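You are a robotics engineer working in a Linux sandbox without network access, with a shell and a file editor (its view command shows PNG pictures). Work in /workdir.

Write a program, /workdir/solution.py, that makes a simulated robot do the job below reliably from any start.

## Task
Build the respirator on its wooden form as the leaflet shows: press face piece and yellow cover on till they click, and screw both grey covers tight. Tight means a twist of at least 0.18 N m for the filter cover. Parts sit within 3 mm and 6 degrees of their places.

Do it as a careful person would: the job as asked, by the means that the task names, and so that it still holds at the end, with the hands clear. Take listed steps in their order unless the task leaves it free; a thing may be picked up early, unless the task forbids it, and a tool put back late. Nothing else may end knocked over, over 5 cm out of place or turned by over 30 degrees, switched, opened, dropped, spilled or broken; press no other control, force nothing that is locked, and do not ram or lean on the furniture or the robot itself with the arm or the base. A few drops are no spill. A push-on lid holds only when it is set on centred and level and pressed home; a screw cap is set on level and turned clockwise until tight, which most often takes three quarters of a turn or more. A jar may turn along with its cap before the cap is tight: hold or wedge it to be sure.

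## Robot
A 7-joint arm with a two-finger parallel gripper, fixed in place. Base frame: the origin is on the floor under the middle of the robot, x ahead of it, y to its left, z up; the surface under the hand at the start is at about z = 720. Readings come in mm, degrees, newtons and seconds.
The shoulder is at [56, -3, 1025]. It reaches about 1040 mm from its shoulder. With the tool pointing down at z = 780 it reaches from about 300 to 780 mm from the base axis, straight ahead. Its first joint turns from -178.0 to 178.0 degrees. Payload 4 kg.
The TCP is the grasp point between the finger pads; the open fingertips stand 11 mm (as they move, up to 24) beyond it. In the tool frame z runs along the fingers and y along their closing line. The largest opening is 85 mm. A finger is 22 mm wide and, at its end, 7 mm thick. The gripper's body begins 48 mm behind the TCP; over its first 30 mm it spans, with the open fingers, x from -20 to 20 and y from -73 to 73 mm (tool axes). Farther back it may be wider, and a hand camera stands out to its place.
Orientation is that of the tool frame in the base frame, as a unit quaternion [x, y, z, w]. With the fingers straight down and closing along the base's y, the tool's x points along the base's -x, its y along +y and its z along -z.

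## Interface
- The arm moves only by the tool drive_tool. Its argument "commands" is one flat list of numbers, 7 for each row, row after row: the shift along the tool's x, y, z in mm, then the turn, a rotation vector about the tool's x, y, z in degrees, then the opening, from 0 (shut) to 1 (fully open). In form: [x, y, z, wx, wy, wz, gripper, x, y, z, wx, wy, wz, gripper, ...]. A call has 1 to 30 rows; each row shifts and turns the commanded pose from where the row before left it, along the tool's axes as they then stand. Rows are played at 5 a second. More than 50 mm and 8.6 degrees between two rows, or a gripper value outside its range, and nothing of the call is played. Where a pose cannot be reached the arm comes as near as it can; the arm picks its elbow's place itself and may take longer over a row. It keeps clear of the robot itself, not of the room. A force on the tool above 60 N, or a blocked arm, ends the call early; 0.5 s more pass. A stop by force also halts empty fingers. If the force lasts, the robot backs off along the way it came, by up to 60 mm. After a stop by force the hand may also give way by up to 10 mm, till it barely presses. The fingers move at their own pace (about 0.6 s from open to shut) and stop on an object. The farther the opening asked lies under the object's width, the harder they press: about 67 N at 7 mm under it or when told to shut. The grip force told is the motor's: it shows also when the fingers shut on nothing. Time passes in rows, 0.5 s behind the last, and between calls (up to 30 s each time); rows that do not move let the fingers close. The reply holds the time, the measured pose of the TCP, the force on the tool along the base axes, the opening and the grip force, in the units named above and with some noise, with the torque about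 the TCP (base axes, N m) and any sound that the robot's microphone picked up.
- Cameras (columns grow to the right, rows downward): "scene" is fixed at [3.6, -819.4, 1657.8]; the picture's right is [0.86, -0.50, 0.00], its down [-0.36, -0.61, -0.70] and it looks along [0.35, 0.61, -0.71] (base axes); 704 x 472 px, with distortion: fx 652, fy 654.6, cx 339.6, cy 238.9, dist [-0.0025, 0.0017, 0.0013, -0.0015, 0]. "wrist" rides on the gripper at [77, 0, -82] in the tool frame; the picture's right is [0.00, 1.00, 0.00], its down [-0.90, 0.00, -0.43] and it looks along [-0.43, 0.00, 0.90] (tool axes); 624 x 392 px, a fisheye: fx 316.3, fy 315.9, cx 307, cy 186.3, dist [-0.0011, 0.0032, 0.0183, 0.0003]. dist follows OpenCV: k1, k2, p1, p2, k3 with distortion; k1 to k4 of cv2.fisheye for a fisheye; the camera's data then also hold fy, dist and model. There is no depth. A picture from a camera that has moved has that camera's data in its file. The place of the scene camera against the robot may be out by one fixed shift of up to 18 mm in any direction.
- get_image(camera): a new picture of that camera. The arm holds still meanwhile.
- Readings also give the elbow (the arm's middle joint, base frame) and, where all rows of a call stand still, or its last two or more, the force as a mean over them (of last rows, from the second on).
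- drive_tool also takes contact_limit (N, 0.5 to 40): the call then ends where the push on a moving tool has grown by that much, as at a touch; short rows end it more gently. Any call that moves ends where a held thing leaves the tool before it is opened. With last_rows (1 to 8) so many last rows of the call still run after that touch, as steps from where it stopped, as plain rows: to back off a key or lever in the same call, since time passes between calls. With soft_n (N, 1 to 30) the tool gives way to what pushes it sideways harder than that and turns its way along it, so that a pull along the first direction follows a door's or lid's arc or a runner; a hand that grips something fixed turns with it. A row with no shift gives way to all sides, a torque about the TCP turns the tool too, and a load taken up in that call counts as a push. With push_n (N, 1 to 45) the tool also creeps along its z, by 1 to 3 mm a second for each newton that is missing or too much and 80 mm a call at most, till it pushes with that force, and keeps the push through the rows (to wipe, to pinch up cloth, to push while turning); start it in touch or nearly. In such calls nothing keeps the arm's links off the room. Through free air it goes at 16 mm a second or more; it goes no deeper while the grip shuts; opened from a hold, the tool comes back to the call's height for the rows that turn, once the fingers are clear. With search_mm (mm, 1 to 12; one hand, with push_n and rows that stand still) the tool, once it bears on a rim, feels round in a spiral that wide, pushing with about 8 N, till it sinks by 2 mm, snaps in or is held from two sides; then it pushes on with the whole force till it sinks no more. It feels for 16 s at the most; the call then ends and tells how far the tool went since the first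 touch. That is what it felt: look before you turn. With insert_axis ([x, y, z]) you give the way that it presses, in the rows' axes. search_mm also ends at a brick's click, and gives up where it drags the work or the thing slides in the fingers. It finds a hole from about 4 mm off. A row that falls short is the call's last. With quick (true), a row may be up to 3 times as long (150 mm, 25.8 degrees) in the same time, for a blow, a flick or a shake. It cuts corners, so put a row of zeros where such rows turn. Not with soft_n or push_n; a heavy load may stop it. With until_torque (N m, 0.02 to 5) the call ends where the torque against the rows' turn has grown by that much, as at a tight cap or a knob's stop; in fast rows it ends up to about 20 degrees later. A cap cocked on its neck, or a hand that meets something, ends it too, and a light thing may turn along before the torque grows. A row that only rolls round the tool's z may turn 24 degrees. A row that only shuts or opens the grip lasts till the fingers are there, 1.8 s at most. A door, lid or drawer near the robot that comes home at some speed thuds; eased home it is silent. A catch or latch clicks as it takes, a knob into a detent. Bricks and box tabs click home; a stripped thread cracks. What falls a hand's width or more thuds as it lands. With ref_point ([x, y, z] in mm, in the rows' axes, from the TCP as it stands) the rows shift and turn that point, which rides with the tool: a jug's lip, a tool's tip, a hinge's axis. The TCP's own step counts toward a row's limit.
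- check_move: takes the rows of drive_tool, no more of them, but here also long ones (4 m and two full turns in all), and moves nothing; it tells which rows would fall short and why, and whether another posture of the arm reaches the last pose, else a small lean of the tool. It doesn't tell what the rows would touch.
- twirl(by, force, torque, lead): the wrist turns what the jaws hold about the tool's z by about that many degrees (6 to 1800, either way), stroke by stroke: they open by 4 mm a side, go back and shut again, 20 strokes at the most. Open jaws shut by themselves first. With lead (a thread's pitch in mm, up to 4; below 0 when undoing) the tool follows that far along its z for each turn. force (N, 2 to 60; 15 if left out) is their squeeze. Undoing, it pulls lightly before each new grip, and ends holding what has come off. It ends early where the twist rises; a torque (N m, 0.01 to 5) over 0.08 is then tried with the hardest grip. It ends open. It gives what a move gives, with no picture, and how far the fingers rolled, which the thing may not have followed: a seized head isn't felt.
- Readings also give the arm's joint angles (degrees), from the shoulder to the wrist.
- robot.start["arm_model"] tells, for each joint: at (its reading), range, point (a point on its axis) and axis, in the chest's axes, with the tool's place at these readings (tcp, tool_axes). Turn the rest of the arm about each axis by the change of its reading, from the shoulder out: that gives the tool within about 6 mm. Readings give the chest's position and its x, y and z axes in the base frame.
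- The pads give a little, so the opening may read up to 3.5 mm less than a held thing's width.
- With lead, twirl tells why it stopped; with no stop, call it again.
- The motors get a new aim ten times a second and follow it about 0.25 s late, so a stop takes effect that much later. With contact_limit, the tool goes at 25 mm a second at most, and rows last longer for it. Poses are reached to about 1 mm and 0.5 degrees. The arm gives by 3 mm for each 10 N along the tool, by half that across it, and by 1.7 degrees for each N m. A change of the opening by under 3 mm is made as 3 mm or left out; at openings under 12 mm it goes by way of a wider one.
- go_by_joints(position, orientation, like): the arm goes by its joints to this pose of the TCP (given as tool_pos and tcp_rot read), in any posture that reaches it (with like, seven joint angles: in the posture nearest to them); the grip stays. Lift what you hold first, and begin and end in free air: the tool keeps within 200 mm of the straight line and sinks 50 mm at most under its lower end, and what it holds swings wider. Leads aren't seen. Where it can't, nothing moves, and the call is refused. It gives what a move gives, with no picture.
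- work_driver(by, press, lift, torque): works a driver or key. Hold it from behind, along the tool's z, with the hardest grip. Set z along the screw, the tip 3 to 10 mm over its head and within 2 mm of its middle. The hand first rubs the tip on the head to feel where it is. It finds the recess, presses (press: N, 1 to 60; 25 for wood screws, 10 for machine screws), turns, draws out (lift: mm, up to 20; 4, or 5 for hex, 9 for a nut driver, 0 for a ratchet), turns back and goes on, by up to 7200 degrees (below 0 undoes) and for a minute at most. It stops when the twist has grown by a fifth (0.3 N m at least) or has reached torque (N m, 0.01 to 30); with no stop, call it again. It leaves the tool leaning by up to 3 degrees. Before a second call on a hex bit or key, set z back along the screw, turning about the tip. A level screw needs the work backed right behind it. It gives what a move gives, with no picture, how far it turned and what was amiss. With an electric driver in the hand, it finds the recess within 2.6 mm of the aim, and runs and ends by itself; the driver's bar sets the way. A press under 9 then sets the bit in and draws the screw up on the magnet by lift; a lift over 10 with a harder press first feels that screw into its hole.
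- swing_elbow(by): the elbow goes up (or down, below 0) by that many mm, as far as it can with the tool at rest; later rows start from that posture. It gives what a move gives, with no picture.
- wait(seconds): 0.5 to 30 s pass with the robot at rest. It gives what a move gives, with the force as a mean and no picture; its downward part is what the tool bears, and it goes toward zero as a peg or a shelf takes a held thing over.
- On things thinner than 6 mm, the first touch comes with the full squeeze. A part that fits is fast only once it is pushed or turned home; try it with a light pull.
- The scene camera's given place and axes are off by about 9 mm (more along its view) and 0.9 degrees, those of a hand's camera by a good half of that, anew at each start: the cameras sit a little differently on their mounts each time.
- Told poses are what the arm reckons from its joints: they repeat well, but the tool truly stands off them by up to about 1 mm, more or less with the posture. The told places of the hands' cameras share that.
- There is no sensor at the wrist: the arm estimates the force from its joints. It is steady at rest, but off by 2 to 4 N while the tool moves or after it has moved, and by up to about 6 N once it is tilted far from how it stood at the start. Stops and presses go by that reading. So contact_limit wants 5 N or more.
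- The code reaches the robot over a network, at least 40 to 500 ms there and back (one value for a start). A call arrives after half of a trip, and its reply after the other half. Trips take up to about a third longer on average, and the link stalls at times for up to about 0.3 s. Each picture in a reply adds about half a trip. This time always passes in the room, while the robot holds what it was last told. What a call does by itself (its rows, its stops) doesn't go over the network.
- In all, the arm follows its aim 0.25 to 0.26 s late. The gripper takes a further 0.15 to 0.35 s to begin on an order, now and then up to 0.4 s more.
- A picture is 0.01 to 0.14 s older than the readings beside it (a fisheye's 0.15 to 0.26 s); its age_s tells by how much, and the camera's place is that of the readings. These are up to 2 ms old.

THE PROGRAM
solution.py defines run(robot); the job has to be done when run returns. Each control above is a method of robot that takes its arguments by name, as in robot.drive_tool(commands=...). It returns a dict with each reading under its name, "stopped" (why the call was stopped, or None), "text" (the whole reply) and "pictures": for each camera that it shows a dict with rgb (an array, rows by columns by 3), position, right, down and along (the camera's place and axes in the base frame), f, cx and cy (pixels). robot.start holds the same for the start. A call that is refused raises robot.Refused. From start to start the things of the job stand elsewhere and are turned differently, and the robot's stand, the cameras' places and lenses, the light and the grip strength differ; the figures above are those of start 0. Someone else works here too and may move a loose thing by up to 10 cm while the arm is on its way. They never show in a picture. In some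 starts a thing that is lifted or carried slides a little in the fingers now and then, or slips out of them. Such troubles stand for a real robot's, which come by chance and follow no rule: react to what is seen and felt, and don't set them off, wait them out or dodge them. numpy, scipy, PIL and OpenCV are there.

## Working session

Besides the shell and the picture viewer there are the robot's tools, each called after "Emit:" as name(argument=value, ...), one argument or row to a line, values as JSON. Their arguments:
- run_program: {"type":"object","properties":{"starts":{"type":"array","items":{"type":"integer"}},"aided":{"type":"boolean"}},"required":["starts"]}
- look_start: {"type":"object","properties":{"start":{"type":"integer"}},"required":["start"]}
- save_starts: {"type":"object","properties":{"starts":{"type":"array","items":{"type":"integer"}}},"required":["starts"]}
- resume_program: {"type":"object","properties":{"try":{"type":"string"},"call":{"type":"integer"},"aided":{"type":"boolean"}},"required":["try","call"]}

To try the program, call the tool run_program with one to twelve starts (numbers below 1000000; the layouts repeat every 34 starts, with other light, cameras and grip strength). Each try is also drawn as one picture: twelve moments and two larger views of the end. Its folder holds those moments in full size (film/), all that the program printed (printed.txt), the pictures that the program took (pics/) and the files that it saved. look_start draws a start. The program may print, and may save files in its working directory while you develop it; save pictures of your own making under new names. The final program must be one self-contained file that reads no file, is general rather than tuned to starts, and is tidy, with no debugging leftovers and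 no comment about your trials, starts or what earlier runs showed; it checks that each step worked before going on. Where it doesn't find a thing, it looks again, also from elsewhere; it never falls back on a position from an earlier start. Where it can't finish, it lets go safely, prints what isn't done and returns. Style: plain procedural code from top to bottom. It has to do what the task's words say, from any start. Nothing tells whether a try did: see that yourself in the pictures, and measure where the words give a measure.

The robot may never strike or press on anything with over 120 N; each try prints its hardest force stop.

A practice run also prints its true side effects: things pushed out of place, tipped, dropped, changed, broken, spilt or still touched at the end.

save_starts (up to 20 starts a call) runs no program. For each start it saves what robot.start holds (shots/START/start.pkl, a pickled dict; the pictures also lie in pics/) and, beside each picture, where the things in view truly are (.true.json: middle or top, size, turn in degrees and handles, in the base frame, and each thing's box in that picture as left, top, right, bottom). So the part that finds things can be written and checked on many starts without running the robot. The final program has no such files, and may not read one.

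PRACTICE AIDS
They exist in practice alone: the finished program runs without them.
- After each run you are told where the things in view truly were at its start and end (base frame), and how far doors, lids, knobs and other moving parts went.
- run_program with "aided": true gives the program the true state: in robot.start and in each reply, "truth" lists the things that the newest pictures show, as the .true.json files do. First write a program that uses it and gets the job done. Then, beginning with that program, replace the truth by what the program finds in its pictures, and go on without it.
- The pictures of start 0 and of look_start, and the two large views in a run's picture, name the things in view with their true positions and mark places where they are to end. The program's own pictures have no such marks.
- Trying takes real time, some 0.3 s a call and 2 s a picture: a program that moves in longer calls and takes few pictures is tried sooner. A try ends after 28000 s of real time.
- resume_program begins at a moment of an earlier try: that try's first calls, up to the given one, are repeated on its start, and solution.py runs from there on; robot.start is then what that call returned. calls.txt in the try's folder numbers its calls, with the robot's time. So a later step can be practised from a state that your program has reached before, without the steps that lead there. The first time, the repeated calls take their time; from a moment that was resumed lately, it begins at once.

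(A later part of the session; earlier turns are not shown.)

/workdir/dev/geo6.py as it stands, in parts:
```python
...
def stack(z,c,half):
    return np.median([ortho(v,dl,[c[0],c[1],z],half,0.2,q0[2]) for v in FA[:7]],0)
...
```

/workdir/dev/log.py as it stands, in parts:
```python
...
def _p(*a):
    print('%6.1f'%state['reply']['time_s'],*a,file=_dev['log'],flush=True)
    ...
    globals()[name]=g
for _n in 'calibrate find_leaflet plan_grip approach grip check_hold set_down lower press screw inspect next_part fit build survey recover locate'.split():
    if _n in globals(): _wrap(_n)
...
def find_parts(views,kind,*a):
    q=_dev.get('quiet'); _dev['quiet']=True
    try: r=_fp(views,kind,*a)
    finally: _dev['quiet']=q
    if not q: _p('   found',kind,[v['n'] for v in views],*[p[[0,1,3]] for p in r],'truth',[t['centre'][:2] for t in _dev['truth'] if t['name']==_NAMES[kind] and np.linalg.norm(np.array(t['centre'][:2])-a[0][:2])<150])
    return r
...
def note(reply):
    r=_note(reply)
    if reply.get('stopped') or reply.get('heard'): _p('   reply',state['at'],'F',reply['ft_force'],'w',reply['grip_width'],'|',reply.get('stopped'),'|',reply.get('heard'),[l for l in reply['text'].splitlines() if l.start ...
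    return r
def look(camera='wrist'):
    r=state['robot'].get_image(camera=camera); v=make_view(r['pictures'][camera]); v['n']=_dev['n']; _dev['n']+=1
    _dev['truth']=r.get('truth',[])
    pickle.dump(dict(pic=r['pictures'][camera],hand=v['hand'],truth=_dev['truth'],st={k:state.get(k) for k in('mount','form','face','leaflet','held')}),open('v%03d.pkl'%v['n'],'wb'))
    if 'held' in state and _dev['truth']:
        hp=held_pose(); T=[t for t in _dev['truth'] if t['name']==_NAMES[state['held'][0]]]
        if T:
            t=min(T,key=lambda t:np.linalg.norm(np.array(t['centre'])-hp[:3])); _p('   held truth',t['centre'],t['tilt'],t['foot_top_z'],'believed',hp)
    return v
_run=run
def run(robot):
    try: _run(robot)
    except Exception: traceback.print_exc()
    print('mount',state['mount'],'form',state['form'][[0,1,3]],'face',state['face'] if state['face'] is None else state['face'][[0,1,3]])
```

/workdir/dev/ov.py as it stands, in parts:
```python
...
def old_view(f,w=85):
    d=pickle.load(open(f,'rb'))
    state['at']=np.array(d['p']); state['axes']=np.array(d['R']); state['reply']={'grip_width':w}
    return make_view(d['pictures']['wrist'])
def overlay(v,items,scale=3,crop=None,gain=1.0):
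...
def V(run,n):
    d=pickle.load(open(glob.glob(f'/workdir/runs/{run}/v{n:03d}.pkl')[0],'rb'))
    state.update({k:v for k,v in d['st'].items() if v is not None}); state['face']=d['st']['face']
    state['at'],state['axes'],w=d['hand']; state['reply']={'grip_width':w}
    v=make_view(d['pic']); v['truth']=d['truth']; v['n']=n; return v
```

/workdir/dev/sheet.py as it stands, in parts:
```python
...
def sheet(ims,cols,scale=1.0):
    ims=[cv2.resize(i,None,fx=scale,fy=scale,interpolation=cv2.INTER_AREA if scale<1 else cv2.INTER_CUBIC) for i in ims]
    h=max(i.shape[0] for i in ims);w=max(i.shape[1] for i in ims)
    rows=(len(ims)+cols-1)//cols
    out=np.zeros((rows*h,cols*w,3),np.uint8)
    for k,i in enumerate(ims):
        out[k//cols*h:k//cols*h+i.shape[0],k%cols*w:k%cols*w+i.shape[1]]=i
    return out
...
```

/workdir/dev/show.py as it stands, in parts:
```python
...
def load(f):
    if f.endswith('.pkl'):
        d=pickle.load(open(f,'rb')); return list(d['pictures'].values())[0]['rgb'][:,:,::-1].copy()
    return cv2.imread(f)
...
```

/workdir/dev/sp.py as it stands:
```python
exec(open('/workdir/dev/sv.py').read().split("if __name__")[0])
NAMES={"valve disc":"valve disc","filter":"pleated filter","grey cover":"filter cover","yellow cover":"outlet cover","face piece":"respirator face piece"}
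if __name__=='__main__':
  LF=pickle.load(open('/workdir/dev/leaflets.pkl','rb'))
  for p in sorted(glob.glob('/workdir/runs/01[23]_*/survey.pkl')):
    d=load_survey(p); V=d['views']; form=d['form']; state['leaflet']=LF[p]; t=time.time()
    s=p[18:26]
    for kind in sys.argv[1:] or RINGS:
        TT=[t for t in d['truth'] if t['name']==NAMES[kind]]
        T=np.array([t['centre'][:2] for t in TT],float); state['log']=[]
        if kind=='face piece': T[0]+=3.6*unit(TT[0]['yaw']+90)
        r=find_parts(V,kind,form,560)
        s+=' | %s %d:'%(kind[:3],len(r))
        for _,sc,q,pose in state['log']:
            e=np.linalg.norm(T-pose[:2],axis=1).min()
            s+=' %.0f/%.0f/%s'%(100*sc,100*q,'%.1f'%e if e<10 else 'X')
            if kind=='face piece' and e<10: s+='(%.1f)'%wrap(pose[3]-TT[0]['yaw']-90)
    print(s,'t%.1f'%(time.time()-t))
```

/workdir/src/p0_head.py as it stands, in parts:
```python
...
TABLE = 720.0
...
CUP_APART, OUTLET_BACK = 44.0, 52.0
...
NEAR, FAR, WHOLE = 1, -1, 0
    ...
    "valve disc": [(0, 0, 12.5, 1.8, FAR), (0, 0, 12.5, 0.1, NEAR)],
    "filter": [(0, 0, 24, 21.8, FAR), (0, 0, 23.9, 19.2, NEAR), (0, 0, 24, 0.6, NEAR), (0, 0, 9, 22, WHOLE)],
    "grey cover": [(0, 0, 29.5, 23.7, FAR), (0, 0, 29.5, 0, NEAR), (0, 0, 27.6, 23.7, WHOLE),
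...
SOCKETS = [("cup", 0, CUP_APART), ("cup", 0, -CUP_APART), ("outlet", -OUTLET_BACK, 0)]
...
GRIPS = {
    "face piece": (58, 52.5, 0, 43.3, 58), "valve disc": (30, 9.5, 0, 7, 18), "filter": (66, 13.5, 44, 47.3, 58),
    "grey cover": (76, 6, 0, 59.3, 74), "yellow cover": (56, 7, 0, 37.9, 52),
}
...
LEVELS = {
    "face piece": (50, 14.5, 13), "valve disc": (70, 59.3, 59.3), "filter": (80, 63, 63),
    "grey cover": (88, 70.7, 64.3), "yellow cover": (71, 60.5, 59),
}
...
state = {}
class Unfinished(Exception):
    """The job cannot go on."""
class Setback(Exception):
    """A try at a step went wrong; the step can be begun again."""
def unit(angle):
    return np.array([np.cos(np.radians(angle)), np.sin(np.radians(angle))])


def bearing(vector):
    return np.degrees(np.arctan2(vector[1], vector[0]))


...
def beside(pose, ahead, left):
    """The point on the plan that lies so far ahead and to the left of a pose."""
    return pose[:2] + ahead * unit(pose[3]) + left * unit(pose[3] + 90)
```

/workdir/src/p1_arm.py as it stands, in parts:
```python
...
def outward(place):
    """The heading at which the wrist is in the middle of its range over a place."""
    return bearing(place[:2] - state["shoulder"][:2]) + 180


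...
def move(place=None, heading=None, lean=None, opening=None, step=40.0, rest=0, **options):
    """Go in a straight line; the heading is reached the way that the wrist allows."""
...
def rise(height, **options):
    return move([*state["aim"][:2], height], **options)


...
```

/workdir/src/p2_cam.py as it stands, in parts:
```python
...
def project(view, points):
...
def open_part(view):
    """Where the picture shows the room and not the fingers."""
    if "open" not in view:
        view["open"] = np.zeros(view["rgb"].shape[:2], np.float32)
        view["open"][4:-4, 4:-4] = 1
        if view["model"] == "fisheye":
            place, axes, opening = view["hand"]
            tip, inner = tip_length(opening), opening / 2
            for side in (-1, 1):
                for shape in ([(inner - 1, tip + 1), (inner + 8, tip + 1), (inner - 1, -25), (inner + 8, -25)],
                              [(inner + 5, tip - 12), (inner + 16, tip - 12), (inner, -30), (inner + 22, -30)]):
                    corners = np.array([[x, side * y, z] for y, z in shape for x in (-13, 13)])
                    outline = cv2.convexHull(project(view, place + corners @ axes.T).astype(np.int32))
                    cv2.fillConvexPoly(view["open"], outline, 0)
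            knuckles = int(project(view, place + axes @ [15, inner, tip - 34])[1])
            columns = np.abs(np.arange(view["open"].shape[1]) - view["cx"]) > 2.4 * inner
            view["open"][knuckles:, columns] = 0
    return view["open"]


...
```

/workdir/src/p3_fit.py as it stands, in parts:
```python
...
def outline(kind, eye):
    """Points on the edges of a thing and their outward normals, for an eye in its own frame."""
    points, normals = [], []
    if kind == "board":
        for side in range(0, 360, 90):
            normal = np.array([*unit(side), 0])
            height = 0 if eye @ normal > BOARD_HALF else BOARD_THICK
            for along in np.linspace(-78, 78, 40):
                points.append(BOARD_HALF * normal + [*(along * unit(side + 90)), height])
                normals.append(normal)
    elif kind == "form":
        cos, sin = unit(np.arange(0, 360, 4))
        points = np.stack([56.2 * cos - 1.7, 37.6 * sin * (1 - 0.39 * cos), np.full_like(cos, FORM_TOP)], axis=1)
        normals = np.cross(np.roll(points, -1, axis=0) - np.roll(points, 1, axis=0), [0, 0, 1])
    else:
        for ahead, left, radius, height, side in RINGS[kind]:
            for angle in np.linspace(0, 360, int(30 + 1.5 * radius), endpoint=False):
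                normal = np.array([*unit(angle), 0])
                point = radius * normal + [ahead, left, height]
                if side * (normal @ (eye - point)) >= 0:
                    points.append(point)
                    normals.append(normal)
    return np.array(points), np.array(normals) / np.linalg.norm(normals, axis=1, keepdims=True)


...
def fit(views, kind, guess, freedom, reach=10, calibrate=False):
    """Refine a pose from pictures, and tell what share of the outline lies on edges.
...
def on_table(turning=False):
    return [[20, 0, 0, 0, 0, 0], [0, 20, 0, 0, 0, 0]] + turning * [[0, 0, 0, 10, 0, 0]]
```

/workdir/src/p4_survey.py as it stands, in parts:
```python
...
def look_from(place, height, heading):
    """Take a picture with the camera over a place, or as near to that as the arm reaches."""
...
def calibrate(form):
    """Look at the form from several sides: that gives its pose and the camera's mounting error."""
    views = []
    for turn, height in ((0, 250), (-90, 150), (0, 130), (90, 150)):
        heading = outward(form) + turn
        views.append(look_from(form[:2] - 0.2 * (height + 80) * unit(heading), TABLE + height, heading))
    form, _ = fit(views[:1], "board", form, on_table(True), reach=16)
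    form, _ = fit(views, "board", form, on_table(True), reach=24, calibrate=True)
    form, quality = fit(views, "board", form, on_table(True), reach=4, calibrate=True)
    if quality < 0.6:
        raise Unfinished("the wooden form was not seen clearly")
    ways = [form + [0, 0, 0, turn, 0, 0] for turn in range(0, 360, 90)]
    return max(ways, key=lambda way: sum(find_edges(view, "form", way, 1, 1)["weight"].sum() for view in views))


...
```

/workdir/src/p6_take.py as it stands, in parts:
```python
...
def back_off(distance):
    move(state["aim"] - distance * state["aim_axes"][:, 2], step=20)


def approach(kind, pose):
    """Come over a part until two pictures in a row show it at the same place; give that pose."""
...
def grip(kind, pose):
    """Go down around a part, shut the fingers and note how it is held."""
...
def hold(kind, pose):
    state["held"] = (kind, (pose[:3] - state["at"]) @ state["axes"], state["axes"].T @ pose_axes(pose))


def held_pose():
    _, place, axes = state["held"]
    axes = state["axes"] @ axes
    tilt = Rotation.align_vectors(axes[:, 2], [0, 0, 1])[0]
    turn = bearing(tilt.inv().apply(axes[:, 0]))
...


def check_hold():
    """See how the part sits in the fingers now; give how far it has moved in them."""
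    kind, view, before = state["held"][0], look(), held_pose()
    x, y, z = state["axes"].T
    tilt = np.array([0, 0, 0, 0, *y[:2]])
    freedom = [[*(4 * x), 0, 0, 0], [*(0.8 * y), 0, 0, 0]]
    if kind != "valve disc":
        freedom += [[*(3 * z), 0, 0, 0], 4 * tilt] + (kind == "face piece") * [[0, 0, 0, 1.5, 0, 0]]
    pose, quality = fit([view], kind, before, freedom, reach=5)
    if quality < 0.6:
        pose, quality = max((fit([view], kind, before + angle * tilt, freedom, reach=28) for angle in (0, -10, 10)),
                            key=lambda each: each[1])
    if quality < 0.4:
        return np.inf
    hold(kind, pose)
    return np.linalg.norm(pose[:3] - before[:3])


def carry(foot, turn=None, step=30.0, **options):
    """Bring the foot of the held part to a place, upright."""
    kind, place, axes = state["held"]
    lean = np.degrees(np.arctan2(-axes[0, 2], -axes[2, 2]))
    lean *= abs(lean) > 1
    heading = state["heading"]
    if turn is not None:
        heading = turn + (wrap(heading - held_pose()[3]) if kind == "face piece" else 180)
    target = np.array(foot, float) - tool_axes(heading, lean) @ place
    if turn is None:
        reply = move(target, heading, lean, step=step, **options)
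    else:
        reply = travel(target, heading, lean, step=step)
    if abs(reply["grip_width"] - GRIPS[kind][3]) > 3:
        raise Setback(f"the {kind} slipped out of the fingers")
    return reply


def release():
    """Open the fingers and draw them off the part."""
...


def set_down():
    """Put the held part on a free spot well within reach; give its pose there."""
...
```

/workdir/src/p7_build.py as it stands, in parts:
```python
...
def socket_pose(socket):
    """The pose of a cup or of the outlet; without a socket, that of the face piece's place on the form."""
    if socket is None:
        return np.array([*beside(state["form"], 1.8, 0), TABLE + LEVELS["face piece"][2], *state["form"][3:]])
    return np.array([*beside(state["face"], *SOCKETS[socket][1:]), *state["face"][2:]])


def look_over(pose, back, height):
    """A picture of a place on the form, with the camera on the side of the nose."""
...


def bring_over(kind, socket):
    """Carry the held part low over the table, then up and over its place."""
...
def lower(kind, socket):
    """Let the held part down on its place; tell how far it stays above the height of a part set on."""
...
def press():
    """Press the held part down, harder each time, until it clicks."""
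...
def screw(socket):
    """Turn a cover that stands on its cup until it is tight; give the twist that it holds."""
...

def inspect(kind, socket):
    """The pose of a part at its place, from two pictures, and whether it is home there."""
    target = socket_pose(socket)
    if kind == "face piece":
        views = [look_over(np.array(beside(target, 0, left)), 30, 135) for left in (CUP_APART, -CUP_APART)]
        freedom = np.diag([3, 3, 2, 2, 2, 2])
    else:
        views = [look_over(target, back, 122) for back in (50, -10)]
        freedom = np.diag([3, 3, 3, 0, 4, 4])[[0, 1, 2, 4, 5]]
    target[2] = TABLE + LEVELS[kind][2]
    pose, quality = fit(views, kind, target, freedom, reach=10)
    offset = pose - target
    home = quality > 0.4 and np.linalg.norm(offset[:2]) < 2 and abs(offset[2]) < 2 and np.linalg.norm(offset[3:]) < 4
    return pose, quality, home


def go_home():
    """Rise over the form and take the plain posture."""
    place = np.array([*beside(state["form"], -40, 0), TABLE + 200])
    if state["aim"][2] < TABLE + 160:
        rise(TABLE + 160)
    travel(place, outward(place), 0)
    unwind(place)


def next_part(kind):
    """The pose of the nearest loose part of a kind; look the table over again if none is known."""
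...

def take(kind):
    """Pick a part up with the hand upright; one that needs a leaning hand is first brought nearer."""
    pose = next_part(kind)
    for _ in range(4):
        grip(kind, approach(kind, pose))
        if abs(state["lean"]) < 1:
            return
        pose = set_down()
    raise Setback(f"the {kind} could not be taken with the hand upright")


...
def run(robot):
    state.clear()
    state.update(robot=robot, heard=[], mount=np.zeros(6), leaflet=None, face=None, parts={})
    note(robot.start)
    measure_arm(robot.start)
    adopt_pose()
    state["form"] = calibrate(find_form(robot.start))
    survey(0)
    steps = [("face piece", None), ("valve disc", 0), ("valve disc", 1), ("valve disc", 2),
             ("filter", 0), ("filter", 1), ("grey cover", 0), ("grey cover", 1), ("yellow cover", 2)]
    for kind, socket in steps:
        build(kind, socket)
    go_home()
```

```bash
cd /workdir && cut -c1-200 runs/015_start0/log.txt
```

```text
  21.4    fit board view [1] d [0.9 1.1 0.  2.5 0.  0. ] q 0.32
  21.4 calibrate [[ 510. -105.  720.   85.    0.    0.]] -> [ 510.6 -100.6  720.   360.7    0.     0. ]
  42.5 find_leaflet [[[{},{},{}],[{},{},{}]]] -> [686.4 -92.2 720.  350.  224.9]
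  42.5 survey [0] -> None
  42.5 parts {'valve disc': 3, 'filter': 2, 'grey cover': 2, 'yellow cover': 1, 'face piece': 1}
  50.3 next_part [face piece] -> [412.4 180.8 720.   36.3   0.    0. ]
  50.3 plan_grip [face piece,[412.4 180.8 720.   36.3   0.    0. ],arr] -> [216.31,0]
  53.8    found face piece [12] [412.3 181.6  36.3] truth [[409.0, 180.0]]
  53.8 plan_grip [face piece,[412.3 181.6 720.   36.3   0.    0. ],arr] -> [216.30,0]
  57.0    found face piece [13] [412.8 181.7  36.3] truth [[409.0, 180.0]]
  57.0 approach [face piece,[412.4 180.8 720.   36.3   0.    0. ]] -> [412.8 181.7 720.   36.3   0.    0. ]
  62.8 grip [face piece,[412.8 181.7 720.   36.3   0.    0. ]] -> None
  69.0    held truth [509.0, -100.0, 813.0] 0 [781.0, 844.0] believed [ 513.  -100.6  781.6    0.8    0.    -0.1]
  69.0    fit face piece view [14] d [-0.4 -0.5 -0.3  0.7 -0.   0.5] q 0.81
  69.0 check_hold [] -> 0.71
  75.2    reply [ 512.5 -100.3  809.5] F [-1.8, 0.5, 0.9] w 43.7 | stopped in row 20: the force on the tool changed by as much as was asked; the commanded pose now lies on the row's line, as far along
  75.2 lower [face piece,None] -> -0.57
  83.6    reply [ 512.3 -100.6  808.4] F [-13.6, 1.8, 43.3] w 43.7 | None | snap []
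  84.4 press [] -> True
  91.9    fit face piece view [15, 16] d [ 0.2 -0.4  0.4  0.7 -0.1 -0.3] q 0.64
  91.9 inspect [face piece,None] -> [[ 512.6 -101.   733.4  361.5   -0.1   -0.3],0.64,True]
  91.9 build [face piece,None] -> None
  95.2 next_part [valve disc] -> [400.6 -54.6 720.    0.    0.    0. ]
  95.2 plan_grip [valve disc,[400.6 -54.6 720.    0.    0.    0. ],arr] -> [170.92,0]
  97.6    found valve disc [17] [400.4 -53.2   0. ] [444.1  33.7   0. ] truth [[400.0, -53.0], [445.0, 33.0]]
  97.6 plan_grip [valve disc,[400.4 -53.2 720.    0.    0.    0. ],arr] -> [171.14,0]
 100.0    found valve disc [18] [400.2 -53.5   0. ] [444.1  33.9   0. ] truth [[400.0, -53.0], [445.0, 33.0]]
 100.0 approach [valve disc,[400.6 -54.6 720.    0.    0.    0. ]] -> [400.2 -53.5 720.    0.    0.    0. ]
 105.3 grip [valve disc,[400.2 -53.5 720.    0.    0.    0. ]] -> None
 108.9    held truth [511.0, -57.0, 831.0] 1 [822.0, 840.0] believed [511.1 -56.8 821.9   9.4  -0.1  -0.3]
 108.9    fit valve disc view [19] d [-1.7 -1.1 -0.   0.   0.   0. ] q 0.40
 108.9    fit valve disc view [19] d [-0.6 -0.2 -0.   0.   0.   0. ] q 0.50
 108.9    fit valve disc view [19] d [-3.  -0.3 -0.   0.   0.   0. ] q 0.45
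 108.9    fit valve disc view [19] d [1.  0.5 0.  0.  0.  0. ] q 0.35
 108.9 check_hold [] -> 0.67
 113.6    reply [512.4 -56.8 812.8] F [-0.8, 0.7, 1.1] w 6.2 | stopped in row 8: the force on the tool changed by as much as was asked; the commanded pose now lies on the row's line, as far along as t
 113.6 lower [valve disc,0] -> -0.30
 119.0    fit valve disc view [20, 21] d [ 1.4 -0.1  1.7  0.  -0.4 -1.8] q 0.95
 119.0 inspect [valve disc,0] -> [[512.9 -57.1 781.  361.5  -0.4  -1.8],0.95,True]
 119.0 build [valve disc,0] -> None
 122.0 next_part [valve disc] -> [445.7  32.  720.    0.    0.    0. ]
 122.0 plan_grip [valve disc,[445.7  32.  720.    0.    0.    0. ],arr] -> [184.76,0]
 124.6    found valve disc [22] [444.8  32.1   0. ] truth [[512.0, -56.0], [445.0, 33.0]]
 124.6 plan_grip [valve disc,[444.8  32.1 720.    0.    0.    0. ],arr] -> [184.79,0]
 126.9    found valve disc [23] [456.8  39.5   0. ] truth [[512.0, -56.0], [490.0, 59.0]]
 128.1 plan_grip [valve disc,[456.8  39.5 720.    0.    0.    0. ],arr] -> [185.69,0]
 129.1    found valve disc [24] [490.6  59.    0. ] [ 502.9 -106.3    0. ] truth [[512.0, -56.0], [490.0, 59.0]]
 130.3 plan_grip [valve disc,[490.6  59.  720.    0.    0.    0. ],arr] -> [187.81,0]
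 131.6    found valve disc [25] [490.7  58.7   0. ] truth [[599.0, 97.0], [512.0, -56.0], [490.0, 59.0]]
 131.6 plan_grip [valve disc,[490.7  58.7 720.    0.    0.    0. ],arr] -> [177.77,0]
 134.0    found valve disc [26] [490.3  58.6   0. ] truth [[599.0, 97.0], [512.0, -56.0], [490.0, 59.0]]
 134.0 approach [valve disc,[445.7  32.  720.    0.    0.    0. ]] -> [490.3  58.6 720.    0.    0.    0. ]
 139.2 grip [valve disc,[490.3  58.6 720.    0.    0.    0. ]] -> None
 143.4    held truth [514.0, -144.0, 830.0] 0 [821.0, 839.0] believed [ 513.7 -145.   821.2    2.6   -0.1   -0. ]
 143.4    fit valve disc view [27] d [-1.3  0.   0.   0.   0.   0. ] q 0.50
 143.4    fit valve disc view [27] d [-1.3  0.1  0.   0.   0.   0. ] q 0.45
 143.4    fit valve disc view [27] d [-2.6 -0.9  0.   0.   0.   0. ] q 0.45
 143.4    fit valve disc view [27] d [0.2 0.3 0.  0.  0.  0. ] q 0.50
 143.4 check_hold [] -> 0.34
 147.8    reply [ 519.1 -144.7  816.3] F [-2.5, 1.1, -0.4] w 6.2 | stopped in row 7: the force on the tool changed by as much as was asked; the commanded pose now lies on the row's line, as far along 
 158.3    reply [ 516.1 -146.1  813.2] F [-1.4, 0.9, 0.3] w 6.2 | stopped in row 5: it sank and bears again, or is held from two sides; the commanded pose is now the measured one | None []
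 158.3 lower [valve disc,1] -> 0.98
 164.3    fit valve disc view [28, 29] d [-0.5  0.4  2.9  0.   5.2 -0.2] q 0.70
 164.3 inspect [valve disc,1] -> [[ 513.2 -144.6  782.2  361.5    5.2   -0.2],0.70,False]
 164.3 build [valve disc,1] -> None
 167.7 next_part [valve disc] -> [600.3  97.8 720.    0.    0.    0. ]
 167.7 plan_grip [valve disc,[600.3  97.8 720.    0.    0.    0. ],arr] -> [190.26,0]
 171.0    found valve disc [30] [599.8  95.8   0. ] truth [[599.0, 97.0]]
 171.0 plan_grip [valve disc,[599.8  95.8 720.    0.    0.    0. ],arr] -> [190.07,0]
 173.2    found valve disc [31] [599.3  95.5   0. ] truth [[599.0, 97.0]]
 173.2 approach [valve disc,[600.3  97.8 720.    0.    0.    0. ]] -> [599.3  95.5 720.    0.    0.    0. ]
 178.2 grip [valve disc,[599.3  95.5 720.    0.    0.    0. ]] -> None
 180.7    reply [572.2  36.8 799. ] F [-0.8, 0.5, -0.4] w 0.0 | stopped in row 4: the held thing left the tool; the commanded pose is now the measured one | None []
 180.7 build [valve disc,2] RAISES Setback('the valve disc slipped out of the fingers')
```

```bash
cd /workdir && cat > dev/t7.py <<'E'
exec(open('/workdir/dev/ov.py').read())
ims=[]
for n in (19,27):
    v=V('015_start0',n); ims.append(overlay(v,[('valve disc',held_pose())],scale=5,gain=1.8,crop=[250,170,370,290]))
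for n,s in ((20,0),(21,0),(28,1),(29,1)):
    v=V('015_start0',n); p=socket_pose(s); q=p.copy(); q[2]=779.3; c=project(v,q[:3]); ims.append(overlay(v,[('valve disc',q),('cup',p)],scale=4,gain=1.8,crop=[c[0]-75,max(0,c[1]-75),c[0]+75,max(0,c[1]-75)+150]))
cv2.imwrite('dev/a.jpg',sheet(ims,3,1))
E
python3 dev/t7.py; grep -m2 "row 8\|row 20" runs/015_start0/log.txt
```

```text
  75.2    reply [ 512.5 -100.3  809.5] F [-1.8, 0.5, 0.9] w 43.7 | stopped in row 20: the force on the tool changed by as much as was asked; the commanded pose now lies on the row's line, as far along as the tool got | None []
 113.6    reply [512.4 -56.8 812.8] F [-0.8, 0.7, 1.1] w 6.2 | stopped in row 8: the force on the tool changed by as much as was asked; the commanded pose now lies on the row's line, as far along as the tool got | None []
```

View /workdir/dev/a.jpg

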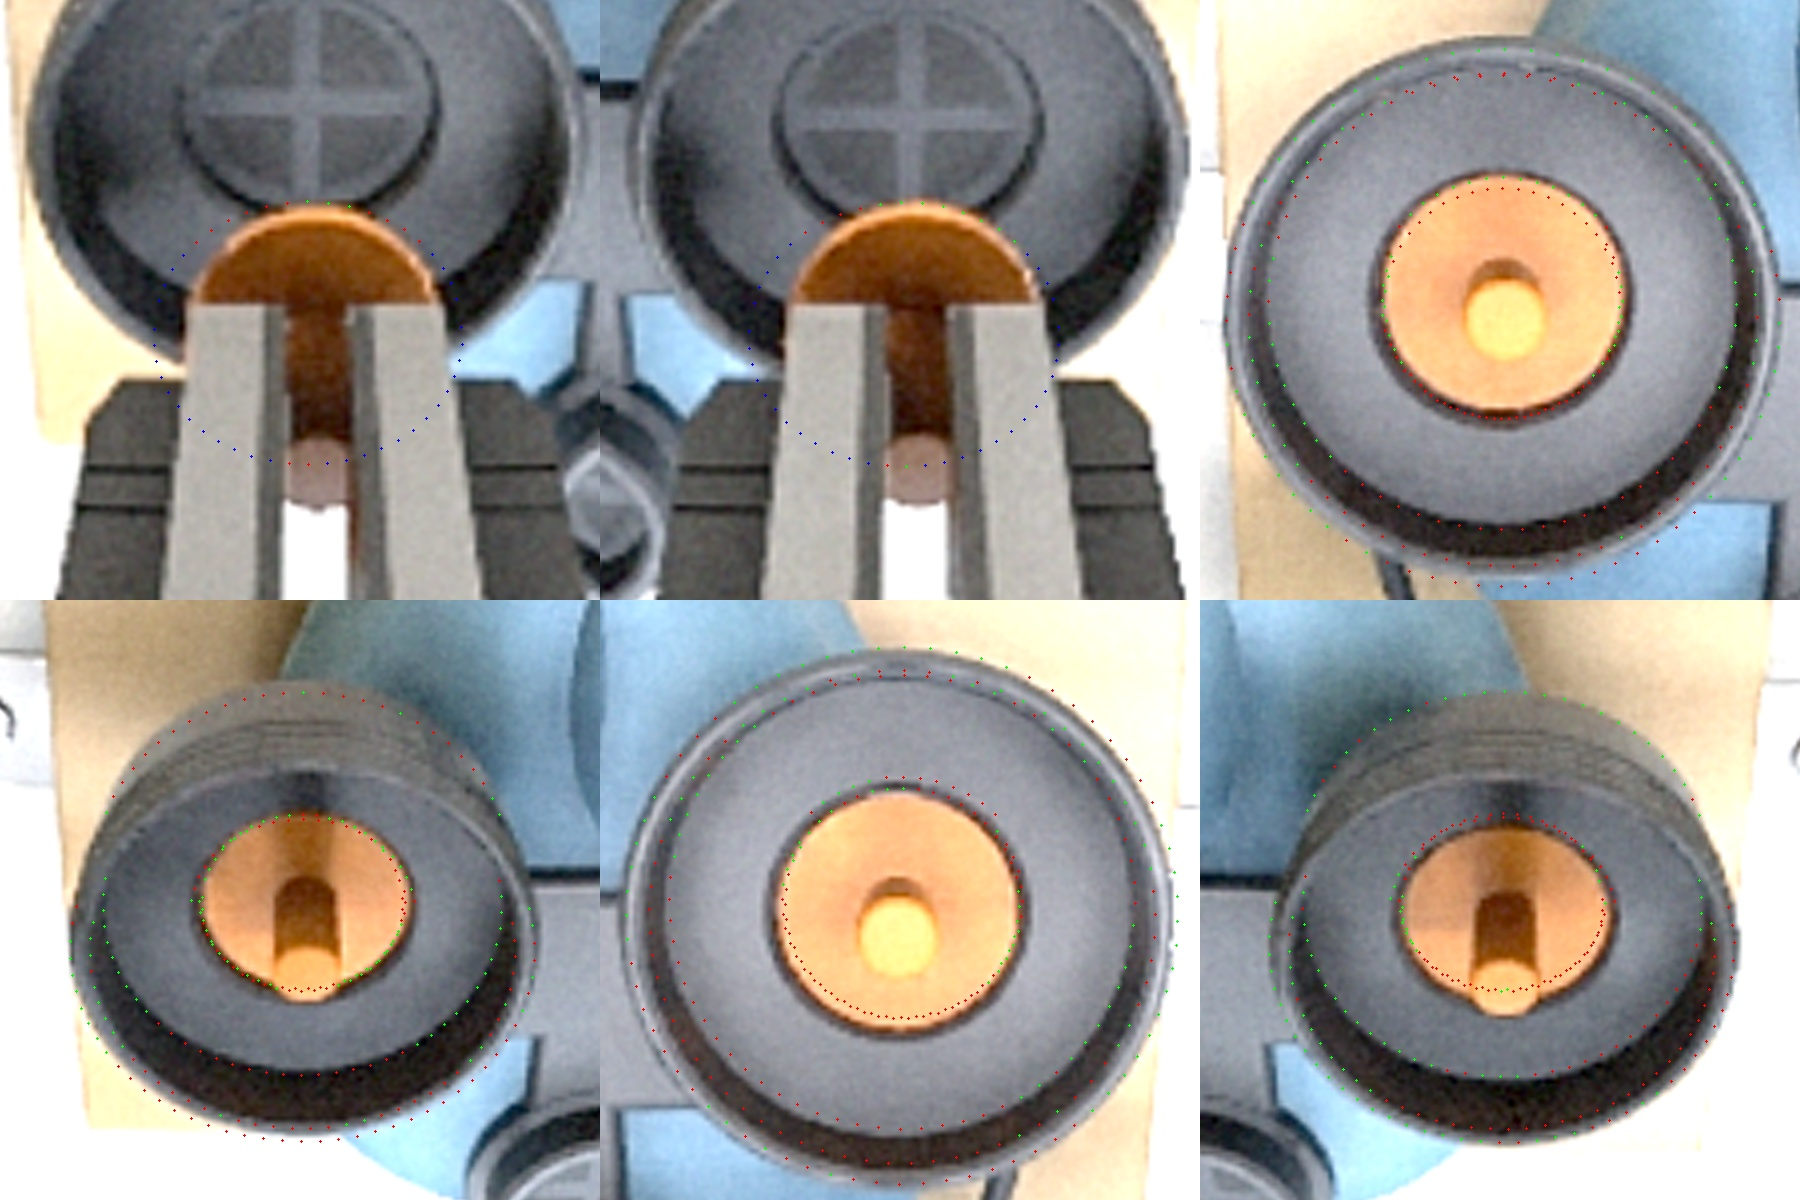

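```bash
cd /workdir && cat > dev/t7.py <<'E'
exec(open('/workdir/dev/ov.py').read())
ims=[]
vs=[V('015_start0',n) for n in (15,16)]
t=socket_pose(None); print(t)
for fr in (np.diag([3,3,2,2,2,2]),np.diag([3,3,2,2,2,2])[[0,1,3]]):
  for dt in (-1,0,1):
    p,q=fit(vs,'face piece',t+[0,0,0,dt,0,0],fr,10); print(p,q)
for n in (15,16,19,20,21,27,28,29):
    v=V('015_start0',n); p,q=fit([v],'face piece',t,np.diag([3,3,2,2,2,2])[[0,1,3]],5); print(n,v['hand'][0],p,q,v['age_s'])
    if n<17: ims.append(overlay(v,[('face piece',p)],scale=2.5,gain=1.5))
cv2.imwrite('dev/a.jpg',sheet(ims,2,1))
E
python3 dev/t7.py
```

```text
[ 512.42 -100.59  733.    360.71    0.      0.  ]
[ 512.72 -100.95  733.38  361.41   -0.05   -0.42] 0.6499051233396584
[ 512.6  -100.96  733.38  361.46   -0.06   -0.29] 0.6417061611374407
[ 512.52 -100.96  733.38  361.49   -0.07   -0.18] 0.6388625592417062
[ 512.23 -100.88  733.    361.36    0.      0.  ] 0.6360189573459716
[ 512.25 -100.87  733.    361.38    0.      0.  ] 0.6278409090909091
[ 512.27 -100.86  733.    361.4     0.      0.  ] 0.6278409090909091
15 [483.2 -55.9 833.8] [ 513.02 -100.82  733.    361.36    0.      0.  ] 0.7828571428571428 0.231
16 [ 483.7 -144.1  833.2] [ 511.89 -100.97  733.    361.31    0.      0.  ] 0.8143939393939394 0.216
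19 [511.1 -56.7 855.7] [ 512.89 -101.4   733.    361.32    0.      0.  ] 0.7087378640776699 0.229
20 [461.1 -57.9 841.8] [ 513.4  -100.88  733.    361.41    0.      0.  ] 0.7785467128027682 0.201
21 [521.3 -56.9 841.9] [ 513.52 -101.31  733.    361.43    0.      0.  ] 0.7858627858627859 0.215
27 [ 513.6 -145.3  854.5] [ 511.81 -101.12  733.    361.6     0.      0.  ] 0.7073170731707317 0.215
28 [ 462.2 -146.3  841.4] [ 511.77 -100.33  733.    361.32    0.      0.  ] 0.7439446366782007 0.226
29 [ 522.7 -145.1  841.7] [ 511.93 -101.09  733.    361.36    0.      0.  ] 0.7274633123689728 0.201
```

View /workdir/dev/a.jpg

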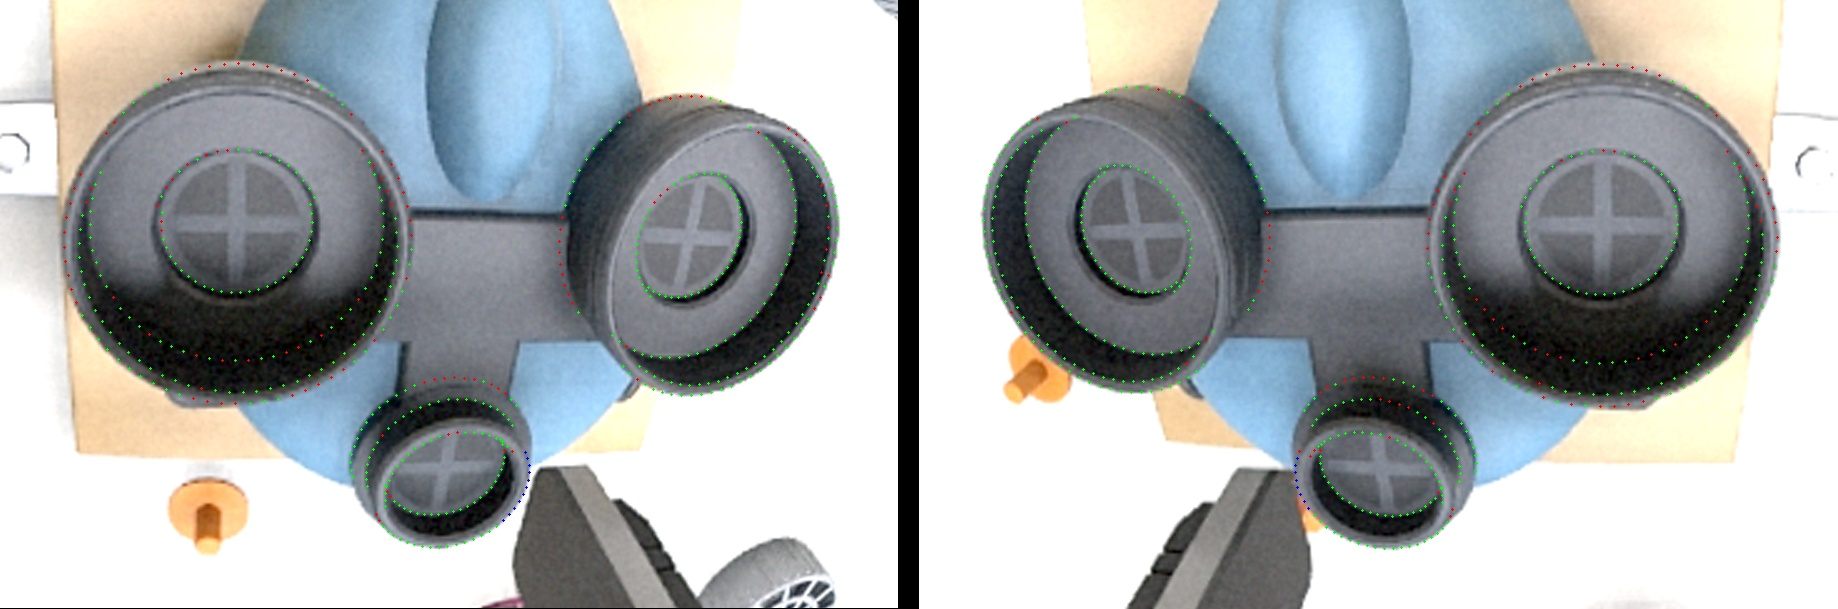

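```bash
cd /workdir && python3 - <<'E'
s=open('src/p4_survey.py').read()
s=s.replace('''    for turn, height in ((0, 250), (-90, 150), (0, 130), (90, 150)):
        heading = outward(form) + turn
        views.append(look_from(form[:2] - 0.2 * (height + 80) * unit(heading), TABLE + height, heading))''','''    for turn, height, aside in ((0, 250, 0), (-90, 150, 0), (0, 120, -100), (0, 120, 100), (90, 150, 0)):
        heading = outward(form) + turn
        place = form[:2] - 0.25 * (height + 80) * unit(heading) + aside * unit(heading + 90)
        views.append(look_from(place, TABLE + height, heading))''')
open('src/p4_survey.py','w').write(s)
s=open('src/p3_fit.py').read()
s=s.replace('''    else:
        for ahead, left, radius''','''    elif kind == "squeezed valve":
        cos, sin = unit(np.arange(-60, 61, 4))
        points = np.stack([12.5 * cos, 10.2 * sin, np.zeros_like(cos)], axis=1)
        normals = points * [10.2 ** 2, 12.5 ** 2, 0]
    else:
        for ahead, left, radius''')
open('src/p3_fit.py','w').write(s)
E
cat > dev/t7.py <<'E'
exec(open('/workdir/dev/ov.py').read())
ims=[]
for n in (19,27):
    v=V('015_start0',n); p=held_pose(); x,y,z=state['axes'].T; p[3]=bearing(x)
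    r,q=fit([v],'squeezed valve',p,[[*(4*x),0,0,0],[*(0.8*y),0,0,0]],12); print(r-p,q)
    ims.append(overlay(v,[('squeezed valve',r)],scale=5,gain=1.8,crop=[250,180,370,250]))
state['mount']=np.load('dev/dl9.npy')+[0,0,.9,0,0,0]
for f in ('v0_l','v0_o','v2_o'):
    v=old_view('runs/009_start9/%s.pkl'%f,6.6); x,y,z=state['axes'].T; p=np.array([*(state['at']+33.7*z),bearing(x),0,0])
    r,q=fit([v],'squeezed valve',p,[[*(4*x),0,0,0],[*(0.8*y),0,0,0]],12); print(r-p,q)
    ims.append(overlay(v,[('squeezed valve',r)],scale=5,gain=1.8,crop=[250,180,370,250]))
cv2.imwrite('dev/a.jpg',sheet(ims,3,1))
E
python3 dev/t7.py
```

```text
[-1.7  -0.48 -0.    0.    0.    0.  ] 0.9
[-1.28 -0.87  0.    0.    0.    0.  ] 0.95
[-1.36  0.33  0.    0.    0.    0.  ] 0.95
[-2.34 -0.11 -0.01  0.    0.    0.  ] 0.7
[-1.26 -0.35 -0.    0.    0.    0.  ] 0.8
```

View /workdir/dev/a.jpg

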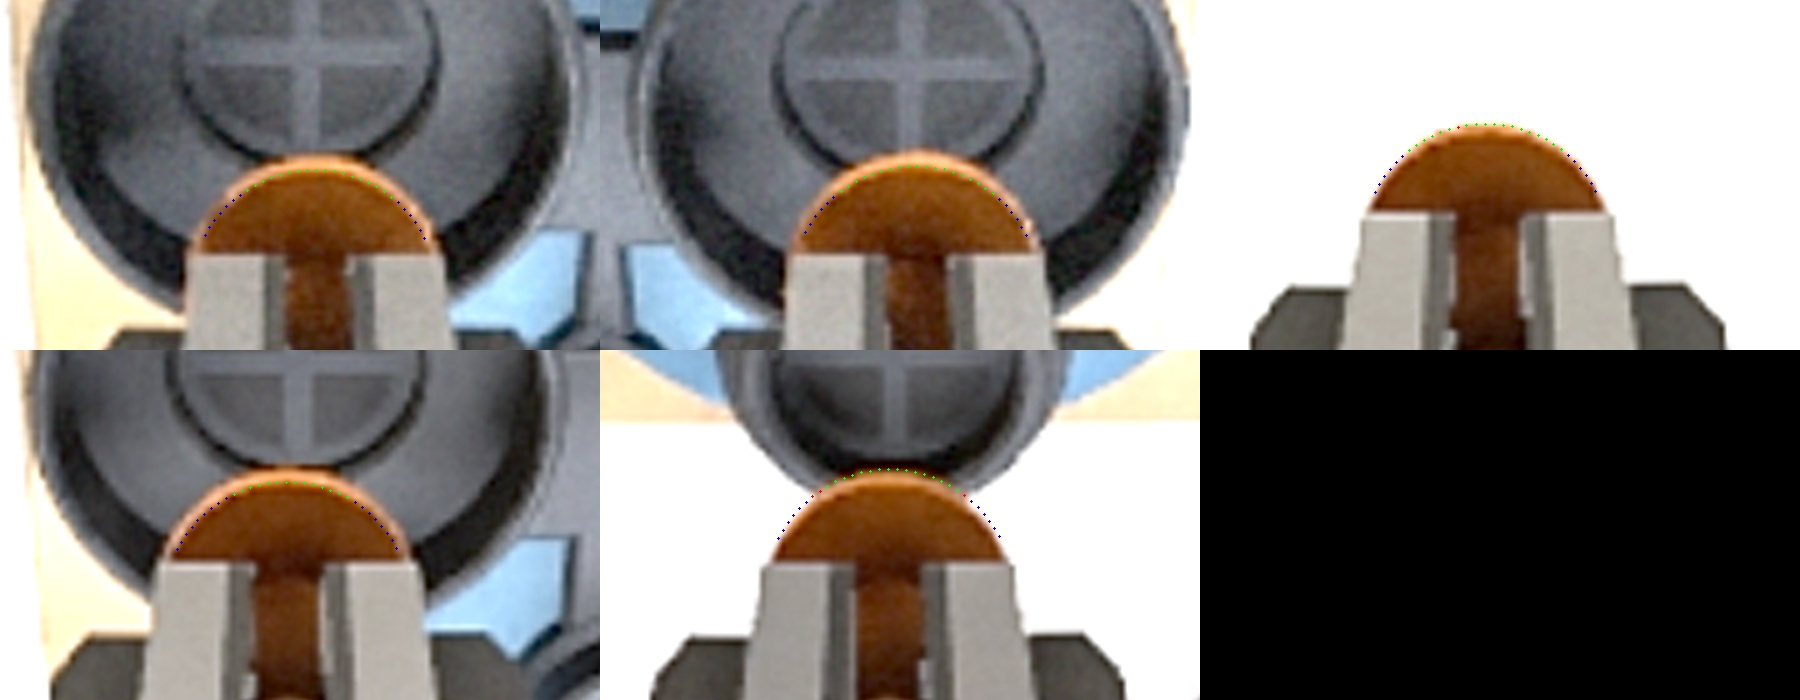

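```bash
cd /workdir && python3 - <<'E'
s=open('src/p3_fit.py').read()
s=s.replace('''        cos, sin = unit(np.arange(-60, 61, 4))
        points = np.stack([12.5 * cos, 10.2 * sin, np.zeros_like(cos)], axis=1)
''','''        cos, sin = unit(np.arange(-60, 61, 4))
        points = np.concatenate([np.stack([12.5 * cos, 10.2 * sin, 0 * cos + z], axis=1) for z in (0, 2)])
''')
open('src/p3_fit.py','w').write(s)
s=open('src/p2_cam.py').read()
s=s.replace("[(inner - 1, tip + 1), (inner + 8, tip + 1),","[(inner - 1, tip), (inner + 8, tip),").replace("for x in (-13, 13)","for x in (-11.5, 11.5)")
open('src/p2_cam.py','w').write(s)
s=open('src/p0_head.py').read()
s=s.replace('''    "filter": [(0, 0, 24, 21.8''','''    "seated valve": [(0, 0, 12.5, 1.8, WHOLE), (0, 0, 3.9, 18, WHOLE)],
    "filter": [(0, 0, 24, 21.8''')
open('src/p0_head.py','w').write(s)

s=open('src/p6_take.py').read()
a=s.index('def check_hold'); b=s.index('def carry')
s=s[:a]+'''def check_hold(view):
    """See how the part sits in the fingers now; give how far it has moved in them."""
    kind, before = state["held"][0], held_pose()
    x, y, z = state["axes"].T
    tilt = np.array([0, 0, 0, 0, *y[:2]])
    freedom = [[*(4 * x), 0, 0, 0], [*(0.8 * y), 0, 0, 0]]
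    if kind == "valve disc":
        before[3] = bearing(x)
        pose, quality = fit([view], "squeezed valve", before, freedom, reach=14)
    else:
        freedom += [[*(3 * z), 0, 0, 0], 4 * tilt] + (kind == "face piece") * [[0, 0, 0, 1.5, 0, 0]]
        pose, quality = fit([view], kind, before, freedom, reach=5)
        if quality < 0.62:
            tries = [fit([view], kind, before + angle * tilt, freedom, reach=28) for angle in range(-16, 17, 4)]
            pose, quality = max(tries + [(pose, quality)], key=lambda each: each[1])
    if quality < 0.4:
        return np.inf
    hold(kind, pose)
    return np.linalg.norm(pose[:3] - before[:3])


'''+s[b:]
open('src/p6_take.py','w').write(s)

s=open('src/p7_build.py').read()
s=s.replace('''    return np.array([*beside(state["face"], *SOCKETS[socket][1:]), *state["face"][2:]])
''','''    return state["sockets"][socket].copy()


def note_sockets(face, sockets):
    for socket in sockets:
        place = beside(face, *SOCKETS[socket][1:])
        state["sockets"][socket] = np.array([*place, TABLE + LEVELS["face piece"][2], face[3], 0, 0])
''')
a=s.index('def inspect'); b=s.index('def go_home')
s=s[:a]+'''def inspect(kind, socket):
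    """The pose of a part at its place, from two pictures, and whether it is home there."""
    target = socket_pose(socket)
    if kind == "face piece":
        views = [look_over(beside(target, 0, left), 25, 135) for left in (CUP_APART, -CUP_APART)]
        freedom = np.diag([3, 3, 2, 2, 2, 2])
    else:
        views = [look_over(target, back, 122) for back in (0, 55)]
        freedom = np.diag([3, 3, 2, 0, 4, 4])[[0, 1, 2, 4, 5]]
    target[2] = TABLE + LEVELS[kind][2]
    pose, quality = fit(views, "seated valve" if kind == "valve disc" else kind, target, freedom, reach=10)
    offset = pose - target
    home = quality > 0.4 and np.linalg.norm(offset[:2]) < 2 and abs(offset[2]) < 2 and np.linalg.norm(offset[3:]) < 4
    return pose, home


'''+s[b:]
a=s.index('def take('); b=s.index('def run(')
s=s[:a]+'''def look_for(kind, place):
    """Look for a part that has got away near a place, at whatever height it has come to lie."""
    heading = outward(place)
    rise(TABLE + 220)
    views = [look_from(place[:2] - 40 * unit(heading) + aside * unit(heading + 90), TABLE + 230, heading)
             for aside in (-70, 0, 70)]
    known = [pose for pose in state["parts"][kind] if np.linalg.norm(pose[:2] - place[:2]) > 200]
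    found = find_parts(views, kind, place, 200)
    state["parts"][kind] = known + found
    return found


def take(kind):
    """Pick a part up with the hand upright; one that needs a leaning hand is first brought nearer."""
    pose = next_part(kind)
    for _ in range(4):
        state["last"] = pose
        grip(kind, approach(kind, pose))
        if abs(state["lean"]) < 1:
            return
        pose = set_down()
    raise Setback(f"the {kind} could not be taken with the hand upright")


def put_on(kind, socket):
    """Take a part, put it on its place and make it fast there."""
    take(kind)
    bring_over(kind, socket)
    view = look()
    moved = check_hold(view)
    if kind == "valve disc":
        face, quality = fit([view], "face piece", state["face"], on_table(True), reach=5)
        if quality > 0.5:
            note_sockets(face, [socket])
    state["heard"].clear()
    lower(kind, socket)
    if kind in ("face piece", "yellow cover"):
        press()
    if kind == "grey cover":
        state.pop("held")
        move(opening=74, rest=3)
        screw(socket)
    else:
        release()
    pose, home = inspect(kind, socket)
    if kind == "face piece":
        state["face"] = np.array([*pose[:2], TABLE + LEVELS[kind][2], pose[3], 0, 0])
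        note_sockets(state["face"], range(3))


def build(kind, socket):
    for _ in range(6):
        go_home()
        try:
            return put_on(kind, socket)
        except Setback as trouble:
            print(f"Trying again: {trouble}.")
            place = held_pose() if state.pop("held", None) and False else state["at"]
            move(opening=GRIPS[kind][0], rest=2)
            back_off(50)
            look_for(kind, place)
    raise Unfinished(f"the {kind} could not be put on")


'''+s[b:]
s=s.replace("face=None, parts={})","face=None, sockets={}, parts={})")
open('src/p7_build.py','w').write(s)

s=open('dev/log.py').read()
s=s.replace("recover locate'","look_for'").replace("'mount','form','face','leaflet','held'","'mount','form','face','leaflet','held','sockets'")
s=s.replace("if reply.get('stopped') or reply.get('heard'): _p('   reply',state['at'],'F',reply['ft_force'],'w',reply['grip_width'],'|',reply.get('stopped'),","if reply.get('stopped') or reply.get('heard') or abs(reply['ft_force'][2])>12 or abs(reply['ft_torque'][2])>0.2: _p('   reply',state['at'],'F',reply['ft_force'],'Tz',reply['ft_torque'][2],'w',reply['grip_width'],'|',(reply.get('stopped') or '').split(';')[0][8:],")
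open('dev/log.py','w').write(s)
E
dev/build.sh dev/log.py
```

```text
(no output)
```

Emit:
run_program(
  starts=[0],
  aided=true,
)

```text
start 0: the program ran to its end; ended at 492 s after 269 calls; force stops 0; side effects: none; picture: runs/016_start0/film.png
truly, at the start (base frame, mm): valve disc middle [599.0, 97.0, 729.0], turned 122.0 degrees; valve disc middle [400.0, -53.0, 729.0], turned -160.0 degrees; valve disc middle [445.0, 33.0, 729.0], turned 155.0 degrees; pleated filter middle [331.0, -163.0, 731.0], turned 156.0 degrees; pleated filter middle [447.0, -358.0, 731.0], turned -121.0 degrees; respirator face piece middle [409.0, 180.0, 751.0], turned -54.0 degrees; filter cover middle [595.0, -256.0, 732.0], turned 29.0 degrees; filter cover middle [342.0, -276.0, 732.0], turned -161.0 degrees; outlet cover middle [582.0, -371.0, 731.0], turned -10.0 degrees; glove pack middle [460.0, -480.0, 739.0], turned -1.0 degrees; thermometer box middle [460.0, -580.0, 740.0], turned 1.0 degrees
truly, at the end (base frame, mm): valve disc middle [460.0, -100.0, 788.0], turned 111.0 degrees; pleated filter middle [512.0, -56.0, 794.0], turned -174.0 degrees; pleated filter middle [511.0, -144.0, 794.0], turned -80.0 degrees; respirator face piece middle [509.0, -100.0, 764.0], turned -91.0 degrees; filter cover middle [513.0, -56.0, 796.0], turned 44.0 degrees; filter cover middle [511.0, -144.0, 796.0], turned -128.0 degrees; outlet cover middle [460.0, -99.0, 790.0], turned 25.0 degrees; respirator leaflet middle [787.0, -115.0, 853.0], turned -100.0 degrees; glove pack middle [460.0, -480.0, 739.0], turned -1.0 degrees
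truly, parts that move: brown carton left bottom flap turns from 90 (shut) to 0 (open) degrees: 0 at the start, 0 to 0 on the way, 0 at the end; brown carton left wall turns from 90 (shut) to 0 (open) degrees: 2 at the start, 2 to 2 on the way, 2 at the end
mount [-0.9 -1.1  9.  -0.1 -0.5  0. ] form [ 510.6 -100.7  359.8] face [ 513.3 -101.2  360. ]
```

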